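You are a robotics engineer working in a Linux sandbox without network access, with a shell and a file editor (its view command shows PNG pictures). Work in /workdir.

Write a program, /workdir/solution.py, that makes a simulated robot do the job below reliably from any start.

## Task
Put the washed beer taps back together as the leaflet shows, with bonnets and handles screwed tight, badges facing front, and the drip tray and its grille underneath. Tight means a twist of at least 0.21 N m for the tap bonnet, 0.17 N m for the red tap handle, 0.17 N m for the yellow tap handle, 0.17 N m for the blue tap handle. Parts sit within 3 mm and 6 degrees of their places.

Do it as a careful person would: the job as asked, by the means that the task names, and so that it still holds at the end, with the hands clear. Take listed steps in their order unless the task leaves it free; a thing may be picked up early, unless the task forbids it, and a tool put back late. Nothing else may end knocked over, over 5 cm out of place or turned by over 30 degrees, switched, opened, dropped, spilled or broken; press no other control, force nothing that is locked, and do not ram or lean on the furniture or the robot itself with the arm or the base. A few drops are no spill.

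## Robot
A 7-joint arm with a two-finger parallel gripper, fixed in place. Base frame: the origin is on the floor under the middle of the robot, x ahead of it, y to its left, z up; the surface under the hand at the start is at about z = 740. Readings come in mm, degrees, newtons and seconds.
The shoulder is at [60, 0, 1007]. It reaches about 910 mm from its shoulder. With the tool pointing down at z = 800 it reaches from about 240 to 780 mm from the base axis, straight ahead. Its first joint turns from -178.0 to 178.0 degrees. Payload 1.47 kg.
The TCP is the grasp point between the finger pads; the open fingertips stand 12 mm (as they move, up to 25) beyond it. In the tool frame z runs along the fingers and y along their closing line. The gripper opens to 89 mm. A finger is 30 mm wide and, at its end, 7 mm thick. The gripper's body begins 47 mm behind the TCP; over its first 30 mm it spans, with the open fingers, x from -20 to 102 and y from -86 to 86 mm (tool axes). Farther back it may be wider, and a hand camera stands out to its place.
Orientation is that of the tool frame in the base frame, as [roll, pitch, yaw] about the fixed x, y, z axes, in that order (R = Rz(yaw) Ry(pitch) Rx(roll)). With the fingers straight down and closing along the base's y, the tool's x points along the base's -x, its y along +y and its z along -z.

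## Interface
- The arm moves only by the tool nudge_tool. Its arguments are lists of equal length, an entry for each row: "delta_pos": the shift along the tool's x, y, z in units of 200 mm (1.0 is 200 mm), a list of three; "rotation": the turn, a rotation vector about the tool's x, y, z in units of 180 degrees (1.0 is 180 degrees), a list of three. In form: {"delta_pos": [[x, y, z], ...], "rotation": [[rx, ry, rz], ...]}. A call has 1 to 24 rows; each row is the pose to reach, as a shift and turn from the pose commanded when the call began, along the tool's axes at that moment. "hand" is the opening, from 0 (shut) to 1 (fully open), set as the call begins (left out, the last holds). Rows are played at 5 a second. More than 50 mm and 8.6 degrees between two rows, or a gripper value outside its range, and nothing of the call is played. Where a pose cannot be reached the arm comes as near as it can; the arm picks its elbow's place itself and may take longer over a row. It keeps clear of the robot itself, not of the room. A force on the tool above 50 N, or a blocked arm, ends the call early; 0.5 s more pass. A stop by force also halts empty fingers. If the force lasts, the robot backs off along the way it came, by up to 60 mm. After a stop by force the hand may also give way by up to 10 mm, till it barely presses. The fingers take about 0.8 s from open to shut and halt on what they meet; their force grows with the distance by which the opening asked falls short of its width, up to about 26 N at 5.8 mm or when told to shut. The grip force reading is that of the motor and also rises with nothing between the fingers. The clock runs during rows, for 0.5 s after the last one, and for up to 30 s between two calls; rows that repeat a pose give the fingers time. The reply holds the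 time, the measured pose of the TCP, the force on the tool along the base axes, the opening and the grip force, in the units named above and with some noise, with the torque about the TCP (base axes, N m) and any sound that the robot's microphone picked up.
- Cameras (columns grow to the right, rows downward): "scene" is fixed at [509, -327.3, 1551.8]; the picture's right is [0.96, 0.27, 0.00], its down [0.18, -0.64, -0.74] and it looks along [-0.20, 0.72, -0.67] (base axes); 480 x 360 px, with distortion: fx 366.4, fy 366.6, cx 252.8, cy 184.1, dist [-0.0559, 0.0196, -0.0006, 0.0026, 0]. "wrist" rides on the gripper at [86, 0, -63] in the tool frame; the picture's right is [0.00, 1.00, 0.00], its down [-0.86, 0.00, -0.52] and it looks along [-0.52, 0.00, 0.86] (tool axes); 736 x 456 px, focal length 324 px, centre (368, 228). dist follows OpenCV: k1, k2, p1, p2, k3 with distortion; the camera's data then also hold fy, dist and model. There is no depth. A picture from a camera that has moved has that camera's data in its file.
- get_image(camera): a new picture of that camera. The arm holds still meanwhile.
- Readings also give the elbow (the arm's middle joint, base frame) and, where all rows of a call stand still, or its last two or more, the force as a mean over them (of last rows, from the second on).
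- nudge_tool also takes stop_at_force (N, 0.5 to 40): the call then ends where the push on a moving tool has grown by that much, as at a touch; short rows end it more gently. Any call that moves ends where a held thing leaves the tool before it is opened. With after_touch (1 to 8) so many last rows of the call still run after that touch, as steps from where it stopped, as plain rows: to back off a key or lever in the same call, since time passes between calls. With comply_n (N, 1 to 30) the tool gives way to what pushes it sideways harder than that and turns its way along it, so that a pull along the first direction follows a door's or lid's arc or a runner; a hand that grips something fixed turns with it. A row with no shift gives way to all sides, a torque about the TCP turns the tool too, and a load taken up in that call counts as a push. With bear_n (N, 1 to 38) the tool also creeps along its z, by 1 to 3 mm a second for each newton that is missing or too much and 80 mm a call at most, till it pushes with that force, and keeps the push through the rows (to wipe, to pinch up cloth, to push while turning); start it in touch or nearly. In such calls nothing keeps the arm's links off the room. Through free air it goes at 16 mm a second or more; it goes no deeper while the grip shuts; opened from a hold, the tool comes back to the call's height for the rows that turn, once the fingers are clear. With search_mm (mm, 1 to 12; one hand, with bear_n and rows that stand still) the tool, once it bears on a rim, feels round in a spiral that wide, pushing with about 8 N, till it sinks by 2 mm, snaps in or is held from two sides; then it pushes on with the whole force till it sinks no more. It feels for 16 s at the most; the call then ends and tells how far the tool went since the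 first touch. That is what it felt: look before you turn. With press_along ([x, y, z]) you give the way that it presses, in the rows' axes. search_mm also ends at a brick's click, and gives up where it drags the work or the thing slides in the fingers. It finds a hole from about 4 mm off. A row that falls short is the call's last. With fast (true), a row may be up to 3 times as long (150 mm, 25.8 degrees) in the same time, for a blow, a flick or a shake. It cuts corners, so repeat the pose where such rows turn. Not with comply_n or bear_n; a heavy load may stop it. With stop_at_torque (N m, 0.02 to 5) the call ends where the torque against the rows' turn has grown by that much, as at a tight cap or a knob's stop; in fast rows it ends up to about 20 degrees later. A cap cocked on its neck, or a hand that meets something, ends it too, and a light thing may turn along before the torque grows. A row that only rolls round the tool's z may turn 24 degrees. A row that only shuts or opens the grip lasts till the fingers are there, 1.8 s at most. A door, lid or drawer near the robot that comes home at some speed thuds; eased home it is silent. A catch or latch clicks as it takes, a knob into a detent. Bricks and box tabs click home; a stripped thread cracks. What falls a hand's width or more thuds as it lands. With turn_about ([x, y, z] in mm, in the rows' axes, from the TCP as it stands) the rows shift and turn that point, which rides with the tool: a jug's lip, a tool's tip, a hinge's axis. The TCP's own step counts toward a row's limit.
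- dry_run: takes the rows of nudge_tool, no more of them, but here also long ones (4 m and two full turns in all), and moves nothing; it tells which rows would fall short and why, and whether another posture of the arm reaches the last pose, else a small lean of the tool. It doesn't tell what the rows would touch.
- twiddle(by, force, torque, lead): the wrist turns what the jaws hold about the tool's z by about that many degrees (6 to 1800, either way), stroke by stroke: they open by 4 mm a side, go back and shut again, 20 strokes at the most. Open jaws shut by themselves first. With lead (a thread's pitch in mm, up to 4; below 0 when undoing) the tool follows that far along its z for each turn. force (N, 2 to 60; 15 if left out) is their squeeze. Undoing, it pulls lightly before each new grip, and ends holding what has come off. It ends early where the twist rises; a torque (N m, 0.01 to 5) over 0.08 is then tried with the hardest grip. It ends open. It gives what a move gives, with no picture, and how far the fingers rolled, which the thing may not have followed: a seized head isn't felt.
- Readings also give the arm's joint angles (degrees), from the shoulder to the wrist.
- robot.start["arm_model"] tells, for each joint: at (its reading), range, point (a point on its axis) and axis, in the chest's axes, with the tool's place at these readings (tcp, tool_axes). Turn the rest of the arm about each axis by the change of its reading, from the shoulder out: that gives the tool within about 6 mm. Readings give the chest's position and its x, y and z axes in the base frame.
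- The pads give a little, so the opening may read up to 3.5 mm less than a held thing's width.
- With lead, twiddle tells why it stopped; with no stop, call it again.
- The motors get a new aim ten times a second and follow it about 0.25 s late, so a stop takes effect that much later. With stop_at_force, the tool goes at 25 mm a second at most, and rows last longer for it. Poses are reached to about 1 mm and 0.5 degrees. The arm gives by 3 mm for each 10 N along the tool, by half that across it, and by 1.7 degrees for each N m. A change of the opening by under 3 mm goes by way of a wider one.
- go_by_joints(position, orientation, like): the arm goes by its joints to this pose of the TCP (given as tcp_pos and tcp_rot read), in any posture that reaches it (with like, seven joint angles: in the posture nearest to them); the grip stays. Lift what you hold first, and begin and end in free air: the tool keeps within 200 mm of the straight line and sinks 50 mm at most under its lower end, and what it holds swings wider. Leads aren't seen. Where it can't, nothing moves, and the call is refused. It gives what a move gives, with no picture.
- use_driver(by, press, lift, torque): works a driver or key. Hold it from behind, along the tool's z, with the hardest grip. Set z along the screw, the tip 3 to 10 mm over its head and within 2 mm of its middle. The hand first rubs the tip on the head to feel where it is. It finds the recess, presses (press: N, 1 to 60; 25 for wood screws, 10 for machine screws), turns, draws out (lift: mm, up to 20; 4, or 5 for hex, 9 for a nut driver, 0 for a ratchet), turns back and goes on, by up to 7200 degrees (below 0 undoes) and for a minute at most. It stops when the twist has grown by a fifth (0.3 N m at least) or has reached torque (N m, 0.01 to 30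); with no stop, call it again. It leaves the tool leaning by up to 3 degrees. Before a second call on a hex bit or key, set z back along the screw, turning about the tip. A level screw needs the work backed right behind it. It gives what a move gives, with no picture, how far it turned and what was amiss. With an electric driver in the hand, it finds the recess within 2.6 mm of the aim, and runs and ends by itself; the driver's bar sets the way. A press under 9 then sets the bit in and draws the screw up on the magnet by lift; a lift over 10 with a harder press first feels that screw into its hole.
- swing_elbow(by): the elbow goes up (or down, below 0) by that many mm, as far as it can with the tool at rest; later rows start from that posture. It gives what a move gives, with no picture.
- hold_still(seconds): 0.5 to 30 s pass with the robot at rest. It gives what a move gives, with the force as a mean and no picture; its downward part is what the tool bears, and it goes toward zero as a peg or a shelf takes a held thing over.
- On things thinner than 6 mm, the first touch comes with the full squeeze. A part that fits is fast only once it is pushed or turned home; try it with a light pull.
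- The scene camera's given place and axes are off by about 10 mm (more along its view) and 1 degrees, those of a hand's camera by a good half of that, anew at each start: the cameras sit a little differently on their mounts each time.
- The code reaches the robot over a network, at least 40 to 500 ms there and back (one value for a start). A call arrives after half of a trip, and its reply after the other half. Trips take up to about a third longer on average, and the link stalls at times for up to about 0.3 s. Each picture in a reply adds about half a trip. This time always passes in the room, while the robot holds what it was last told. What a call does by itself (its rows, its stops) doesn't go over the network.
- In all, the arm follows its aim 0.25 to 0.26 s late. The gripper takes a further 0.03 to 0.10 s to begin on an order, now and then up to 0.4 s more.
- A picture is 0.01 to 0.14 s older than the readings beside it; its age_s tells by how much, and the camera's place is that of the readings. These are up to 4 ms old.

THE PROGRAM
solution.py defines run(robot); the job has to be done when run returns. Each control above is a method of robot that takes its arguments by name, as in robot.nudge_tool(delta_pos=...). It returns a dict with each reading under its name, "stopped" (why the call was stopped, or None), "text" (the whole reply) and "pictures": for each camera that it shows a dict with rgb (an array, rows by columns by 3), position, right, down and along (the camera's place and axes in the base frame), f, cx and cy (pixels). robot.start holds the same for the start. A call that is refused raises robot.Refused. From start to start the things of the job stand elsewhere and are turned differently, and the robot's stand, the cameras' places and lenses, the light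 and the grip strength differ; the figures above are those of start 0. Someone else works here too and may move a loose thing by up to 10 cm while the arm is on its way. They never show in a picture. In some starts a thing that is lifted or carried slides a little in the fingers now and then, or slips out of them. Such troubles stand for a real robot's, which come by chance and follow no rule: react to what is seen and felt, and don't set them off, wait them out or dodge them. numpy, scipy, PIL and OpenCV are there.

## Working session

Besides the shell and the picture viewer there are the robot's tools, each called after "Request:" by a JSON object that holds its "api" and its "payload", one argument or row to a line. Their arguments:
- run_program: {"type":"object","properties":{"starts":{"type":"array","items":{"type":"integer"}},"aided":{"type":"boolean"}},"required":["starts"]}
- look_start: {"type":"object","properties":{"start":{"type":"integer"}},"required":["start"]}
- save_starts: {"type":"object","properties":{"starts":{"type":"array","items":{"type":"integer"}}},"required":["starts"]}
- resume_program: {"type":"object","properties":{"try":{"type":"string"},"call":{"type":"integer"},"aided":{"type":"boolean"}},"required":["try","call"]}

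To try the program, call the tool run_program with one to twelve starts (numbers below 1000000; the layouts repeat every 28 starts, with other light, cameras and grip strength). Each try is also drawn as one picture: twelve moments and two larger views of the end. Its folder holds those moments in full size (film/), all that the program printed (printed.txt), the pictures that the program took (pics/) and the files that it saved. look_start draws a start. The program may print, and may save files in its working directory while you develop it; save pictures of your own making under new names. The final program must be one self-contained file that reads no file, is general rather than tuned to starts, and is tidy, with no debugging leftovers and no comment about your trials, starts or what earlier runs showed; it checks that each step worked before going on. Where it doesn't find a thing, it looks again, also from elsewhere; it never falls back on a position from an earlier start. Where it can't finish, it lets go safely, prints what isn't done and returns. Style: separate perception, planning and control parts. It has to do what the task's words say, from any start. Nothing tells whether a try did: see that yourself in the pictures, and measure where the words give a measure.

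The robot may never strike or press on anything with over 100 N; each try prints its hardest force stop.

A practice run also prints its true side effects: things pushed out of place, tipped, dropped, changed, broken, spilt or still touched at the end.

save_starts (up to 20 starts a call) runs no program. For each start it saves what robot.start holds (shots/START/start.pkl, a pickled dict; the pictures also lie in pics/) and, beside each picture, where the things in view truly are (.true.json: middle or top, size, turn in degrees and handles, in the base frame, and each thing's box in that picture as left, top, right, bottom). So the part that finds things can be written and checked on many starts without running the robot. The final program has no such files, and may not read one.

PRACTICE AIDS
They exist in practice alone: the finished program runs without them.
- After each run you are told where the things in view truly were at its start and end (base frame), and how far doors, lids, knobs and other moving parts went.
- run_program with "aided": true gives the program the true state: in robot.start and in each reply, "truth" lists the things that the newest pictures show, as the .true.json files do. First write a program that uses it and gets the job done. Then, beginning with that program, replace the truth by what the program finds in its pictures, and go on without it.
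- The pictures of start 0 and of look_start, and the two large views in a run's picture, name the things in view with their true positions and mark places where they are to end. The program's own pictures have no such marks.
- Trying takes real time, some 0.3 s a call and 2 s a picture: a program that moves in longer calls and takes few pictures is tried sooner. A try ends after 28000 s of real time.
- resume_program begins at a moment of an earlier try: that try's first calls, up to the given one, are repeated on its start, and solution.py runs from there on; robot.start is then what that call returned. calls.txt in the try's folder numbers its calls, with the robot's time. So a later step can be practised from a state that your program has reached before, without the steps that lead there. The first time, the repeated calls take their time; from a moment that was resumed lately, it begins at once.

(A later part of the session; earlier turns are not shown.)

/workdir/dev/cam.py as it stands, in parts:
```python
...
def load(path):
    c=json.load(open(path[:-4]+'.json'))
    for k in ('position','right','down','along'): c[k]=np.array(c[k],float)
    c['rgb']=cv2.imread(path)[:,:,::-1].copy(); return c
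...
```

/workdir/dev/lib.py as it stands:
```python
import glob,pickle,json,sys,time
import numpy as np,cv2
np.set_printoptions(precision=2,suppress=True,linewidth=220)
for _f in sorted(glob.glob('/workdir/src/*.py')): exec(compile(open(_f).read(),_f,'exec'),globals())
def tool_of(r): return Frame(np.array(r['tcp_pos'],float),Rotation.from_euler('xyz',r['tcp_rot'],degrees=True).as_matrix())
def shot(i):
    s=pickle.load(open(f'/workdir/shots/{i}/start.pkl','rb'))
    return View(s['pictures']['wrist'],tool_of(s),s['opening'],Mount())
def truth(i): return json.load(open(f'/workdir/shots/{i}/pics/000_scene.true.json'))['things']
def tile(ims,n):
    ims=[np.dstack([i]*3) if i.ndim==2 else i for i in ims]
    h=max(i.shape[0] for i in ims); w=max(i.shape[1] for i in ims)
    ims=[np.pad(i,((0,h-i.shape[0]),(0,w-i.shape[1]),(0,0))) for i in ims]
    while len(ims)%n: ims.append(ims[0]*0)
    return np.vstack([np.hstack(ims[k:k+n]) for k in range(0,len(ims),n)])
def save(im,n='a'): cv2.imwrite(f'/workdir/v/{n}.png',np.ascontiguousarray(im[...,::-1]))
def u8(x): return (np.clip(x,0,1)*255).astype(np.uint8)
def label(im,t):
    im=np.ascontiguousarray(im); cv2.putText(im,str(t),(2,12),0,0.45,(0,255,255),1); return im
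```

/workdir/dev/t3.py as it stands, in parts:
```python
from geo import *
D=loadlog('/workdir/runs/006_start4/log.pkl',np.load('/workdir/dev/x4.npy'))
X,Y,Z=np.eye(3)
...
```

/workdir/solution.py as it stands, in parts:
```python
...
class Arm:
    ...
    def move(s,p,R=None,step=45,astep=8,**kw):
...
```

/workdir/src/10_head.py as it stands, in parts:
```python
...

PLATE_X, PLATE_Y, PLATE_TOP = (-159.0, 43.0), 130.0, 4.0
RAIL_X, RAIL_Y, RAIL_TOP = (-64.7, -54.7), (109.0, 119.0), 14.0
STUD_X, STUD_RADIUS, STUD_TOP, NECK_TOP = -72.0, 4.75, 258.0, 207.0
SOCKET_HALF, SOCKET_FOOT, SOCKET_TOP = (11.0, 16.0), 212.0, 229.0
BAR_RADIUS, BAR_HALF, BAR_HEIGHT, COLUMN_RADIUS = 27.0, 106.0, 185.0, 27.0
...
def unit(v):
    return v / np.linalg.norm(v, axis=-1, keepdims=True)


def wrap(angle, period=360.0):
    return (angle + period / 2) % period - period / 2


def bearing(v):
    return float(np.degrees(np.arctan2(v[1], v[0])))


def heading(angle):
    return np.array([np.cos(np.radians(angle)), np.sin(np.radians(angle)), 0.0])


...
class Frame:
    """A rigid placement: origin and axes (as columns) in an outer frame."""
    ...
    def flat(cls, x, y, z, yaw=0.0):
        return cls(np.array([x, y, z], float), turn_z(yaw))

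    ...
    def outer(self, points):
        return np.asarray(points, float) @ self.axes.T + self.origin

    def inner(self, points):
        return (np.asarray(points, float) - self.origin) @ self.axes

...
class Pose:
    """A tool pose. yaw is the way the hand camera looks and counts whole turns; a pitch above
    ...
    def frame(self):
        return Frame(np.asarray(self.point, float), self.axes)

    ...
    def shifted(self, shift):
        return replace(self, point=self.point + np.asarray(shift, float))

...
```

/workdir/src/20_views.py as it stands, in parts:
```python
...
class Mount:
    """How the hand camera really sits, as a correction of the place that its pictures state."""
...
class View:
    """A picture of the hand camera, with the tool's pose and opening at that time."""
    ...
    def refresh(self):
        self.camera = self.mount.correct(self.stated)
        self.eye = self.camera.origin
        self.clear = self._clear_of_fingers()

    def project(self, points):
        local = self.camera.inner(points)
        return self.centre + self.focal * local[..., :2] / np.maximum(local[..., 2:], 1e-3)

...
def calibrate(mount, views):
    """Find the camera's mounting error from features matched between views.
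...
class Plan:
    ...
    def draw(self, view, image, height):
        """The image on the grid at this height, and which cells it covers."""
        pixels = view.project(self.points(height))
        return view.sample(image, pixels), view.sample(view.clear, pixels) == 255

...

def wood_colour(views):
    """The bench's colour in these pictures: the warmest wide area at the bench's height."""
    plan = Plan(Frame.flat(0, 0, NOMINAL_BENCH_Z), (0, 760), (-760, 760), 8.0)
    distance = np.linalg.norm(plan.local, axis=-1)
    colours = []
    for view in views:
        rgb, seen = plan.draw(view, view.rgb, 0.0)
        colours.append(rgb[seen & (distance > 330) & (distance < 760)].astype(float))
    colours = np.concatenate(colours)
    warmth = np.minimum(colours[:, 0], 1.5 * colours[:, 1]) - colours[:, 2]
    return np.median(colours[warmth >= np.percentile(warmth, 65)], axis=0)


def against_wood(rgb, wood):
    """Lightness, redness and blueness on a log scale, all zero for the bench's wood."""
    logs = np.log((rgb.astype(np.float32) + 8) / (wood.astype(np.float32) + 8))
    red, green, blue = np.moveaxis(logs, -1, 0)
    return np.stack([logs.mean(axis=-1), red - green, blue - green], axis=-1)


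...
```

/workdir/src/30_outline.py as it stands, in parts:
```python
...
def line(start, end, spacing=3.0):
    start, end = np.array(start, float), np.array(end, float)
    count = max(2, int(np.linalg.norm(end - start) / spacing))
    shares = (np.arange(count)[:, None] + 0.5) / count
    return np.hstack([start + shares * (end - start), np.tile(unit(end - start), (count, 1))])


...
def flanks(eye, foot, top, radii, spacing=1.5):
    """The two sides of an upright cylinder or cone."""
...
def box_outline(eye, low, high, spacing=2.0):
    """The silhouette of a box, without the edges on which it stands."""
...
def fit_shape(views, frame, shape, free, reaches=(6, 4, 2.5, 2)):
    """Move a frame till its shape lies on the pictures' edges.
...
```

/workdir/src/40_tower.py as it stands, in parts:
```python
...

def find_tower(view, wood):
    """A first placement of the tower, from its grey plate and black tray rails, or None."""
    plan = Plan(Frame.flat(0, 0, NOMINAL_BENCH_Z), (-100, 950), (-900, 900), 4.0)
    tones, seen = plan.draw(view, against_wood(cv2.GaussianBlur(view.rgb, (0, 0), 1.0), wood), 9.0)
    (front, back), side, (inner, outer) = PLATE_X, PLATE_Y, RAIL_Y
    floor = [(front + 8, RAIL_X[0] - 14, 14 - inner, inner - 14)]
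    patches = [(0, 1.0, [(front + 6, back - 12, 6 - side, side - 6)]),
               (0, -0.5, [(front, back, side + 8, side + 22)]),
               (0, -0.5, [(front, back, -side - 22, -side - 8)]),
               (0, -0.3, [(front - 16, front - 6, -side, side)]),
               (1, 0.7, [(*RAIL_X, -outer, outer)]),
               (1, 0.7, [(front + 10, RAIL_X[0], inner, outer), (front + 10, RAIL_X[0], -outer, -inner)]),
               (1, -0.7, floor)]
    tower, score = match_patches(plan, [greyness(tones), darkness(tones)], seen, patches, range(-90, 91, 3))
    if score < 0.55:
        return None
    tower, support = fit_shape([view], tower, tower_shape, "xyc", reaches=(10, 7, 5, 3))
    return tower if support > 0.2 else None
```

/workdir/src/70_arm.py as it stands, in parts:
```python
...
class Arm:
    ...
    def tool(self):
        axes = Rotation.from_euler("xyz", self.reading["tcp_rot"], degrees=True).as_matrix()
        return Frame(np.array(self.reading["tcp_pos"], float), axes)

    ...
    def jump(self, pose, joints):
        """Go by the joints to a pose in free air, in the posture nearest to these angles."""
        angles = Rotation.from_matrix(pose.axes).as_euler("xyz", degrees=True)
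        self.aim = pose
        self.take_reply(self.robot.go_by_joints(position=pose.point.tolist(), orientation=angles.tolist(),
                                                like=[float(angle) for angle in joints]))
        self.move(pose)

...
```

```bash
cd /workdir
cat > src/60_reach.py <<'EOF'
# ======================================================================================
# Planning: what the arm can reach
# ======================================================================================

SHOULDER = np.array([60.0, 0.0, 1007.0])
UPPER_ARM, FOREARM, FOREARM_BEND = 297.7, 351.2, 12.75
WRIST_LENGTH, WRIST_OFFSET = 246.8, 76.0


@dataclass
class Posture:
    """The arm with its elbow up, for one tool pose."""
    wrist: np.ndarray
    forearm: np.ndarray
    stretch: float
    bend: float
    twist: float

    @classmethod
    def of(cls, pose):
        axes = pose.axes
        along = axes[:, 2]
        neck = pose.point - WRIST_LENGTH * along
        outward = heading(bearing(neck - SHOULDER))
        for _ in range(8):
            wrist = neck - WRIST_OFFSET * outward
            span = wrist - SHOULDER
            stretch = float(np.linalg.norm(span))
            cosine = (FOREARM ** 2 + stretch ** 2 - UPPER_ARM ** 2) / (2 * FOREARM * stretch)
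            slope = np.arcsin(span[2] / stretch) - np.arccos(np.clip(cosine, -1, 1)) - np.radians(FOREARM_BEND)
            forearm = np.cos(slope) * heading(bearing(span)) + np.sin(slope) * UP
            outward = unit(outward + 2 * unit(forearm - (forearm @ along) * along))
        twist = np.degrees(np.arctan2(-outward @ axes[:, 1], outward @ axes[:, 0]))
        level_twist = azimuth(pose.point) - pose.yaw - 180.0
        return cls(wrist, forearm, stretch, float(np.degrees(np.arccos(forearm @ along))),
                   level_twist + wrap(twist - level_twist))


def azimuth(point):
    return bearing(point - SHOULDER)


def unwound(pose):
    """The same pose, with the whole turns of its yaw that suit the last joint's range."""
    middle = azimuth(pose.point) - 180.0
    return replace(pose, yaw=middle + wrap(pose.yaw - middle))


def elbow_up_joints(pose):
    return [azimuth(pose.point), -10.0, 0.0, 100.0, 0.0, 90.0, Posture.of(pose).twist]


EOF
cat > dev/run_survey.py <<'EOF'
import pickle
LOG=[]
def logged(arm):
    get=arm.robot.get_image
    def look():
        r=get(camera='wrist'); p=r['pictures']['wrist']
        LOG.append(dict(pic=p,o=arm.tool.origin,a=arm.tool.axes,opening=arm.opening,q=arm.reading['joint angles'],truth=r.get('truth')))
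        return View(p,arm.tool,arm.opening,arm.mount)
    arm.look=look
def run(robot):
    arm=Arm(robot); logged(arm)
    views=[]; tower=None
    for az in (15,55,-30):
        pose=Pose(SHOULDER*[1,1,0]+heading(az)*340+UP*1170,az-30)
        if not views: arm.jump(pose,elbow_up_joints(pose))
        else: arm.move(pose)
        views.append(arm.look())
        tower=find_tower(views[-1],wood_colour(views))
        if tower is not None: break
    if tower is None: print('no tower'); pickle.dump(LOG,open('log.pkl','wb')); return
    for p,yaw,pitch in [((-215,30,330),-15,22),((-200,210,330),-60,10),((-230,-190,330),-50,0),((-230,-260,330),-130,-10),((-190,-200,330),-200,-18),((-110,-190,320),-265,22),((-250,130,330),-270,0)]:
        pose=Pose(tower.outer(p),tower.yaw+yaw,pitch)
        while Posture.of(pose).stretch>625: pose=pose.shifted(-10*heading(azimuth(pose.point)))
        ok=arm.go(pose,rest=2); views.append(arm.look())
        if not ok: print('short',p,arm.reading['text'])
        P=Posture.of(pose); print(round(P.twist),round(P.bend),arm.reading['joint angles'],(arm.pose.point-pose.point).round(1))
    n=calibrate(arm.mount,views)
    tower,s=fit_shape(views,tower,tower_shape,'xyzc')
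    print(len(views),n,arm.mount.error.round(2),tower.origin.round(1),round(tower.yaw,2),round(s,2))
    pickle.dump(LOG,open('log.pkl','wb'))
EOF
cat > build.sh <<'EOF'
#!/bin/bash
# ./build.sh            -> the real program;  ./build.sh dev/x.py -> with a dev tail
cd /workdir; cat src/*.py $@ > solution.py; python3 -m py_compile solution.py && wc -l solution.py
EOF
chmod +x build.sh; ./build.sh dev/run_survey.py
```

```text
675 solution.py
```

Request:
{"api": "run_program", "payload": {
  "starts": [4,23]
}}

```text
start 4: the program ran to its end; ended at 30 s after 17 calls; force stops 0; side effects: none; picture: runs/008_start4/film.png
truly, at the start (base frame, mm): ball washer middle [586.0, 25.0, 745.0], turned -134.0 degrees; seal ring middle [483.0, -241.0, 744.0], turned -79.0 degrees; brass collar middle [393.0, -87.0, 746.0], turned -58.0 degrees; red badge middle [484.0, 431.0, 785.0], turned -85.0 degrees; ball washer middle [620.0, -247.0, 745.0], turned 50.0 degrees; seal ring middle [307.0, -71.0, 744.0], turned 168.0 degrees; brass collar middle [466.0, -5.0, 746.0], turned -122.0 degrees; yellow badge middle [564.0, 438.0, 785.0], turned -85.0 degrees; ball washer middle [413.0, -134.0, 745.0], turned 43.0 degrees; seal ring middle [419.0, -20.0, 744.0], turned 40.0 degrees; brass collar middle [435.0, -223.0, 746.0], turned -151.0 degrees; blue badge middle [405.0, 425.0, 785.0], turned -85.0 degrees; drip tray middle [383.0, 160.0, 752.0], turned -88.0 degrees; drip grille middle [652.0, -103.0, 751.0], turned -90.0 degrees; tap bonnet middle [546.0, -23.0, 755.0], turned 55.0 degrees; red tap handle middle [410.0, 344.0, 796.0], turned 147.0 degrees
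truly, at the end (base frame, mm): seal ring middle [483.0, -241.0, 744.0], turned -79.0 degrees; brass collar middle [393.0, -87.0, 746.0], turned -58.0 degrees; red badge middle [484.0, 431.0, 785.0], turned -85.0 degrees; ball washer middle [620.0, -247.0, 745.0], turned 50.0 degrees; seal ring middle [307.0, -71.0, 744.0], turned 168.0 degrees; brass collar middle [466.0, -5.0, 746.0], turned -122.0 degrees; yellow badge middle [564.0, 438.0, 785.0], turned -85.0 degrees; ball washer middle [413.0, -134.0, 745.0], turned 43.0 degrees; seal ring middle [419.0, -20.0, 744.0], turned 40.0 degrees; brass collar middle [435.0, -223.0, 746.0], turned -151.0 degrees; blue badge middle [405.0, 425.0, 785.0], turned -85.0 degrees; drip tray middle [383.0, 160.0, 752.0], turned -88.0 degrees; drip grille middle [652.0, -103.0, 751.0], turned -90.0 degrees; tap bonnet middle [546.0, -23.0, 755.0], turned 55.0 degrees; red tap handle middle [410.0, 344.0, 796.0], turned 147.0 degrees; tap bonnet middle [542.0, -80.0, 755.0], turned 93.0 degrees
-120 64 [28.2, -26.6, 8.3, 130.7, -15.1, 62.3, -123.7] [ 0.2 -0.6 -0.1]
-69 87 [31.7, 13.1, 21.8, 84.5, -14.0, 87.5, -66.2] [ 1.  -1.4 -0.6]
-134 81 [12.3, -28.4, -12.3, 126.1, -6.0, 81.7, -128.1] [-1.  -0.2 -0.7]
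-74 77 [-5.8, -29.0, -12.0, 128.0, 3.3, 76.5, -67.5] [-0.3 -0.2 -0.4]
20 61 [-22.1, -35.0, 15.5, 135.8, 6.0, 60.7, 9.5] [ 0.  -1.1  0.2]
68 85 [-33.3, 0.4, 20.0, 102.5, 20.5, 85.0, 68.2] [ 0.2 -0.9 -0.9]
133 79 [-24.3, -19.3, 57.5, 109.2, 16.3, 81.8, 119.0] [-0.7 -1.3  0.7]
8 1145 [-0.25 -0.63  6.2  -0.25 -0.48 -0.31] [625.2 164.6 738.8] -0.07 0.72

start 23: the program ran to its end; ended at 20 s after 7 calls; force stops 0; side effects: none; picture: runs/008_start23/film.png
truly, at the start (base frame, mm): ball washer middle [61.0, -623.0, 745.0], turned -54.0 degrees; seal ring middle [284.0, -555.0, 744.0], turned 42.0 degrees; brass collar middle [304.0, -518.0, 746.0], turned 66.0 degrees; red badge middle [641.0, -192.0, 785.0], turned -134.0 degrees; ball washer middle [236.0, -599.0, 745.0], turned -48.0 degrees; seal ring middle [128.0, -691.0, 744.0], turned 159.0 degrees; brass collar middle [341.0, -578.0, 746.0], turned -47.0 degrees; yellow badge middle [698.0, -247.0, 785.0], turned -134.0 degrees; ball washer middle [183.0, -640.0, 745.0], turned -125.0 degrees; seal ring middle [217.0, -517.0, 744.0], turned 110.0 degrees; brass collar middle [657.0, -559.0, 746.0], turned 90.0 degrees; blue badge middle [583.0, -136.0, 785.0], turned -134.0 degrees; drip tray middle [396.0, -370.0, 752.0], turned -144.0 degrees; drip grille middle [376.0, -778.0, 751.0], turned -134.0 degrees; tap bonnet middle [398.0, -596.0, 755.0], turned 41.0 degrees; red tap handle middle [556.0, -287.0, 796.0], turned 50.0 degrees
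truly, at the end (base frame, mm): ball washer middle [61.0, -623.0, 745.0], turned -54.0 degrees; seal ring middle [284.0, -555.0, 744.0], turned 42.0 degrees; brass collar middle [304.0, -518.0, 746.0], turned 66.0 degrees; red badge middle [641.0, -192.0, 785.0], turned -134.0 degrees; ball washer middle [236.0, -599.0, 745.0], turned -48.0 degrees; seal ring middle [128.0, -691.0, 744.0], turned 159.0 degrees; brass collar middle [341.0, -578.0, 746.0], turned -47.0 degrees; yellow badge middle [698.0, -247.0, 785.0], turned -134.0 degrees; ball washer middle [183.0, -640.0, 745.0], turned -125.0 degrees; seal ring middle [217.0, -517.0, 744.0], turned 110.0 degrees; blue badge middle [583.0, -136.0, 785.0], turned -134.0 degrees; drip tray middle [396.0, -370.0, 752.0], turned -144.0 degrees; drip grille middle [376.0, -778.0, 751.0], turned -134.0 degrees; tap bonnet middle [398.0, -596.0, 755.0], turned 41.0 degrees; red tap handle middle [556.0, -287.0, 796.0], turned 50.0 degrees; tap bonnet middle [281.0, -632.0, 755.0], turned 71.0 degrees
no tower
```

```bash
cd /workdir/dev; cat >> lib.py <<'EOF'
def loadrun(path,cal=None):
    L=pickle.load(open(glob.glob(f'/workdir/runs/{path}*/log.pkl')[-1] if not path.endswith('.pkl') else path,'rb')); m=Mount()
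    V=[View(e['pic'],Frame(e['o'],e['a']),e['opening'],m) for e in L]
    for v,e in zip(V,L): v.e=e
    if cal: calibrate(m,V[:cal])
    for v in V: v.refresh()
    return V
def overlay(v,frame,shape,s=1,im=None,col=(0,255,0)):
    if im is None: im=cv2.resize(v.rgb,None,fx=s,fy=s,interpolation=cv2.INTER_CUBIC)
    o=shape(frame.inner(v.eye))
    for p in (v.project(frame.outer(o[:,:3]))+0.5)*s-0.5:
        if abs(p).max()<1e4: cv2.circle(im,(int(round(p[0])),int(round(p[1]))),0,col,-1)
    return im
EOF
cat > t7.py <<'EOF'
from lib import *
V=loadrun('008_start23')
mp=match_patches
def match_patches(*a):
    r=mp(*a); print(r[0].origin,r[0].yaw,r[1]); return r
import lib; lib.match_patches=match_patches
for k in range(3): w=wood_colour(V[:k+1]); print(w); find_tower(V[k],w)
save(tile([cv2.resize(v.rgb*(0.5+v.clear[...,None]/510),None,fx=.66,fy=.66).astype(np.uint8) for v in V],3))
EOF
python3 t7.py
```

```text
[90. 78. 67.]
[948. 288. 740.] 53.99999999999999 0.18380492925643924
[93. 83. 74.]
[560. 848. 740.] 18.0 0.21605786952105438
[149. 125.  99.]
[ 564. -540.  740.] -45.00000000000001 0.43326480822129687
```

View /workdir/v/a.png

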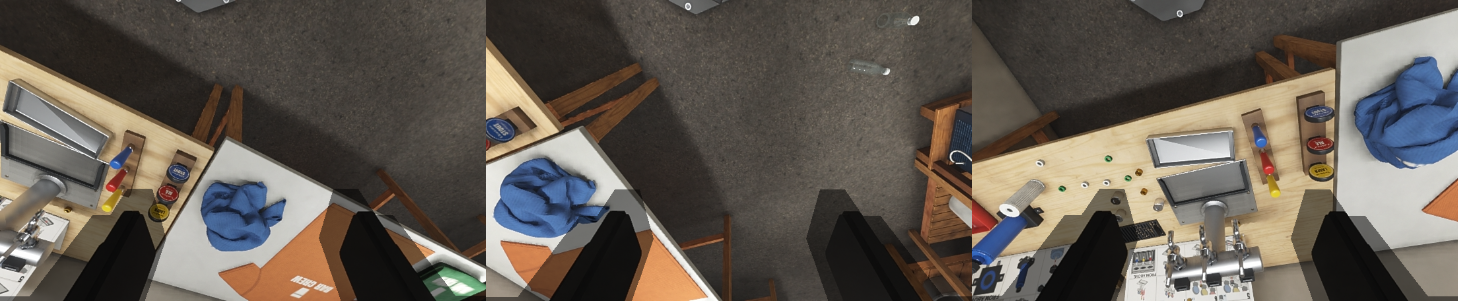

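```bash
cd /workdir; python3 - <<'EOF'
s=open('src/20_views.py').read()
a=s.index('def wood_colour'); b=s.index('def against_wood')
s=s[:a]+'''def wood_colour(view, plan, share):
    """The colour of the warmest share of what a view shows of a plan, or None if that is little."""
    rgb, seen = plan.draw(view, view.rgb, 0.0)
    colours = rgb[seen].astype(float)
    if len(colours) < 60:
        return None
    warmth = np.minimum(colours[:, 0], 2 * colours[:, 1] - colours[:, 0] / 2) - colours[:, 2]
    return np.median(colours[warmth >= np.quantile(warmth, 1 - share)], axis=0)


'''+s[b:]
open('src/20_views.py','w').write(s)
s=open('src/40_tower.py').read()
s=s.replace('def find_tower(view, wood):','def find_tower(view):').replace('''    tones, seen = plan.draw(view, against_wood(''','''    wood = wood_colour(view, plan, 0.1)
    if wood is None:
        return None
    tones, seen = plan.draw(view, against_wood(''').replace('score < 0.55','score < 0.5')
open('src/40_tower.py','w').write(s)
s=open('dev/run_survey.py').read()
s=s.replace('find_tower(views[-1],wood_colour(views))','find_tower(views[-1])').replace('(15,55,-30)','(20,-25,60)').replace("        P=Posture.of(pose); print(round(P.twist),round(P.bend),arm.reading['joint angles'],(arm.pose.point-pose.point).round(1))\n","")
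open('dev/run_survey.py','w').write(s)
EOF
cd dev; python3 t7.py 2>&1 | tail -1; cat > t8.py <<'EOF'
from lib import *
import lib
V=loadrun('008_start23'); print([find_tower(v) is not None for v in V])
# refine model dimensions on start 4, both runs
L=[c for c in pickle.load(open('/workdir/runs/006_start4/log.pkl','rb')) if c['cam']=='wrist']
m=Mount(); V=[View(c,Frame(c['tcp'],c['R']),c['opening'],m) for c in L]+[View(e['pic'],Frame(e['o'],e['a']),e['opening'],m) for e in pickle.load(open('/workdir/runs/008_start4/log.pkl','rb'))]
print(calibrate(m,V),m.error)
T=Frame.flat(624.2,164.3,740)
def rep(n,shape,free):
    f,s=fit_shape(V,T,shape,free,(3,2,2,1.5,1.5)); print(n,f.origin-T.origin,round(f.yaw,2),round(s,2))
for y in (76,0,-76):
    rep('stud',lambda e:flanks(e,(-72,y,215),(-72,y,242),[4.75]*2),'xy')
    rep('thread',lambda e:flanks(e,(-72,y,245),(-72,y,256),[4.75]*2),'xy')
    rep('studtop',lambda e:arc((-72,y,258),4.0,bearing(e-[-72,y,0])+180,60,0.5),'z')
    rep('sock',lambda e:box_outline(e,(-11,y-16,214),(11,y+16,229),1),'xyz')
def scan(n,fn,vals,free):
    print(n,[(v,round(fit_shape(V,T,lambda e:fn(e,v),free,(2,1.5,1.5))[1],3)) for v in vals])
scan('sockx',lambda e,v:box_outline(e,(-v,-16,214),(v,16,229),1),[10,10.5,11,11.5,12],'xyz')
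scan('socky',lambda e,v:box_outline(e,(-11,-v,214),(11,v,229),1),[15,15.5,16,16.5],'xyz')
scan('studr',lambda e,v:flanks(e,(-72,0,215),(-72,0,242),[v]*2),[4.25,4.5,4.75,5,5.25],'xy')
rep('plate back',lambda e:line((43,-130,4),(43,130,4)) if e[0]<43 else np.zeros((0,6)),'xz')
rep('plate front top',lambda e:line((-159,-130,4),(-159,130,4)),'xz')
rep('plate L',lambda e:line((-159,130,4),(43,130,4)) if e[1]<130 else np.zeros((0,6)),'yz')
rep('plate R',lambda e:line((-159,-130,4),(43,-130,4)) if e[1]>-130 else np.zeros((0,6)),'yz')
rep('rail back edge',lambda e:line((-54.7,-110,14),(-54.7,110,14)) if e[0]<-55 else np.zeros((0,6)),'xz')
rep('rail front foot',lambda e:line((-64.7,-105,4),(-64.7,105,4)) if e[0]<-65 else np.zeros((0,6)),'x')
rep('rail L in foot',lambda e:line((-140,109,4),(-70,109,4)) if e[1]<109 else np.zeros((0,6)),'y')
rep('rail R in foot',lambda e:line((-140,-109,4),(-70,-109,4)) if e[1]>-109 else np.zeros((0,6)),'y')
rep('rail R in top',lambda e:line((-140,-109,14),(-70,-109,14)) if e[1]<-109 else np.zeros((0,6)),'yz')
EOF
python3 t8.py
```

```text
TypeError: wood_colour() missing 2 required positional arguments: 'plan' and 'share'
[True, False, True]
10705 [-0.4  -0.59  6.01 -0.24 -0.46 -0.31]
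stud [0.96 0.59 0.  ] 0.0 0.76
thread [0.87 0.37 0.  ] 0.0 0.65
studtop [0.   0.   1.43] 0.0 0.69
sock [ 1.04  0.5  -1.13] 0.0 0.91
stud [1.06 0.46 0.  ] 0.0 0.72
thread [1.1  0.41 0.  ] 0.0 0.55
studtop [0.   0.   1.58] 0.0 0.67
sock [ 0.97  0.45 -1.17] 0.0 0.92
stud [0.96 0.42 0.  ] 0.0 0.8
thread [0.81 0.49 0.  ] 0.0 0.68
studtop [0.   0.   1.02] 0.0 0.59
sock [ 0.84  0.48 -1.17] 0.0 0.94
sockx [(10, 0.876), (10.5, 0.901), (11, 0.924), (11.5, 0.869), (12, 0.83)]
socky [(15, 0.714), (15.5, 0.884), (16, 0.924), (16.5, 0.754)]
studr [(4.25, 0.591), (4.5, 0.69), (4.75, 0.717), (5, 0.612), (5.25, 0.484)]
plate back [2.6  0.   0.54] 0.0 0.58
plate front top [ 0.75  0.   -0.52] 0.0 0.87
plate L [0.   0.14 0.23] 0.0 0.65
plate R [ 0.    0.13 -0.22] 0.0 0.68
rail back edge [2.47 0.   0.43] 0.0 0.94
rail front foot [0.74 0.   0.  ] 0.0 0.2
rail L in foot [0.   1.33 0.  ] 0.0 0.97
rail R in foot [ 0.   -1.02  0.  ] 0.0 0.93
rail R in top [ 0.   -0.4   0.99] 0.0 1.0
```

```bash
cd /workdir; python3 - <<'EOF'
s=open('src/10_head.py').read()
s=s.replace('(-159.0, 43.0), 130.0','(-159.0, 44.0), 130.0').replace('(-64.7, -54.7), (109.0, 119.0)','(-64.0, -54.0), (110.0, 120.0)').replace('212.0, 229.0','212.0, 228.0')
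open('src/10_head.py','w').write(s)
EOF
./build.sh dev/run_survey.py
```

```text
674 solution.py
```

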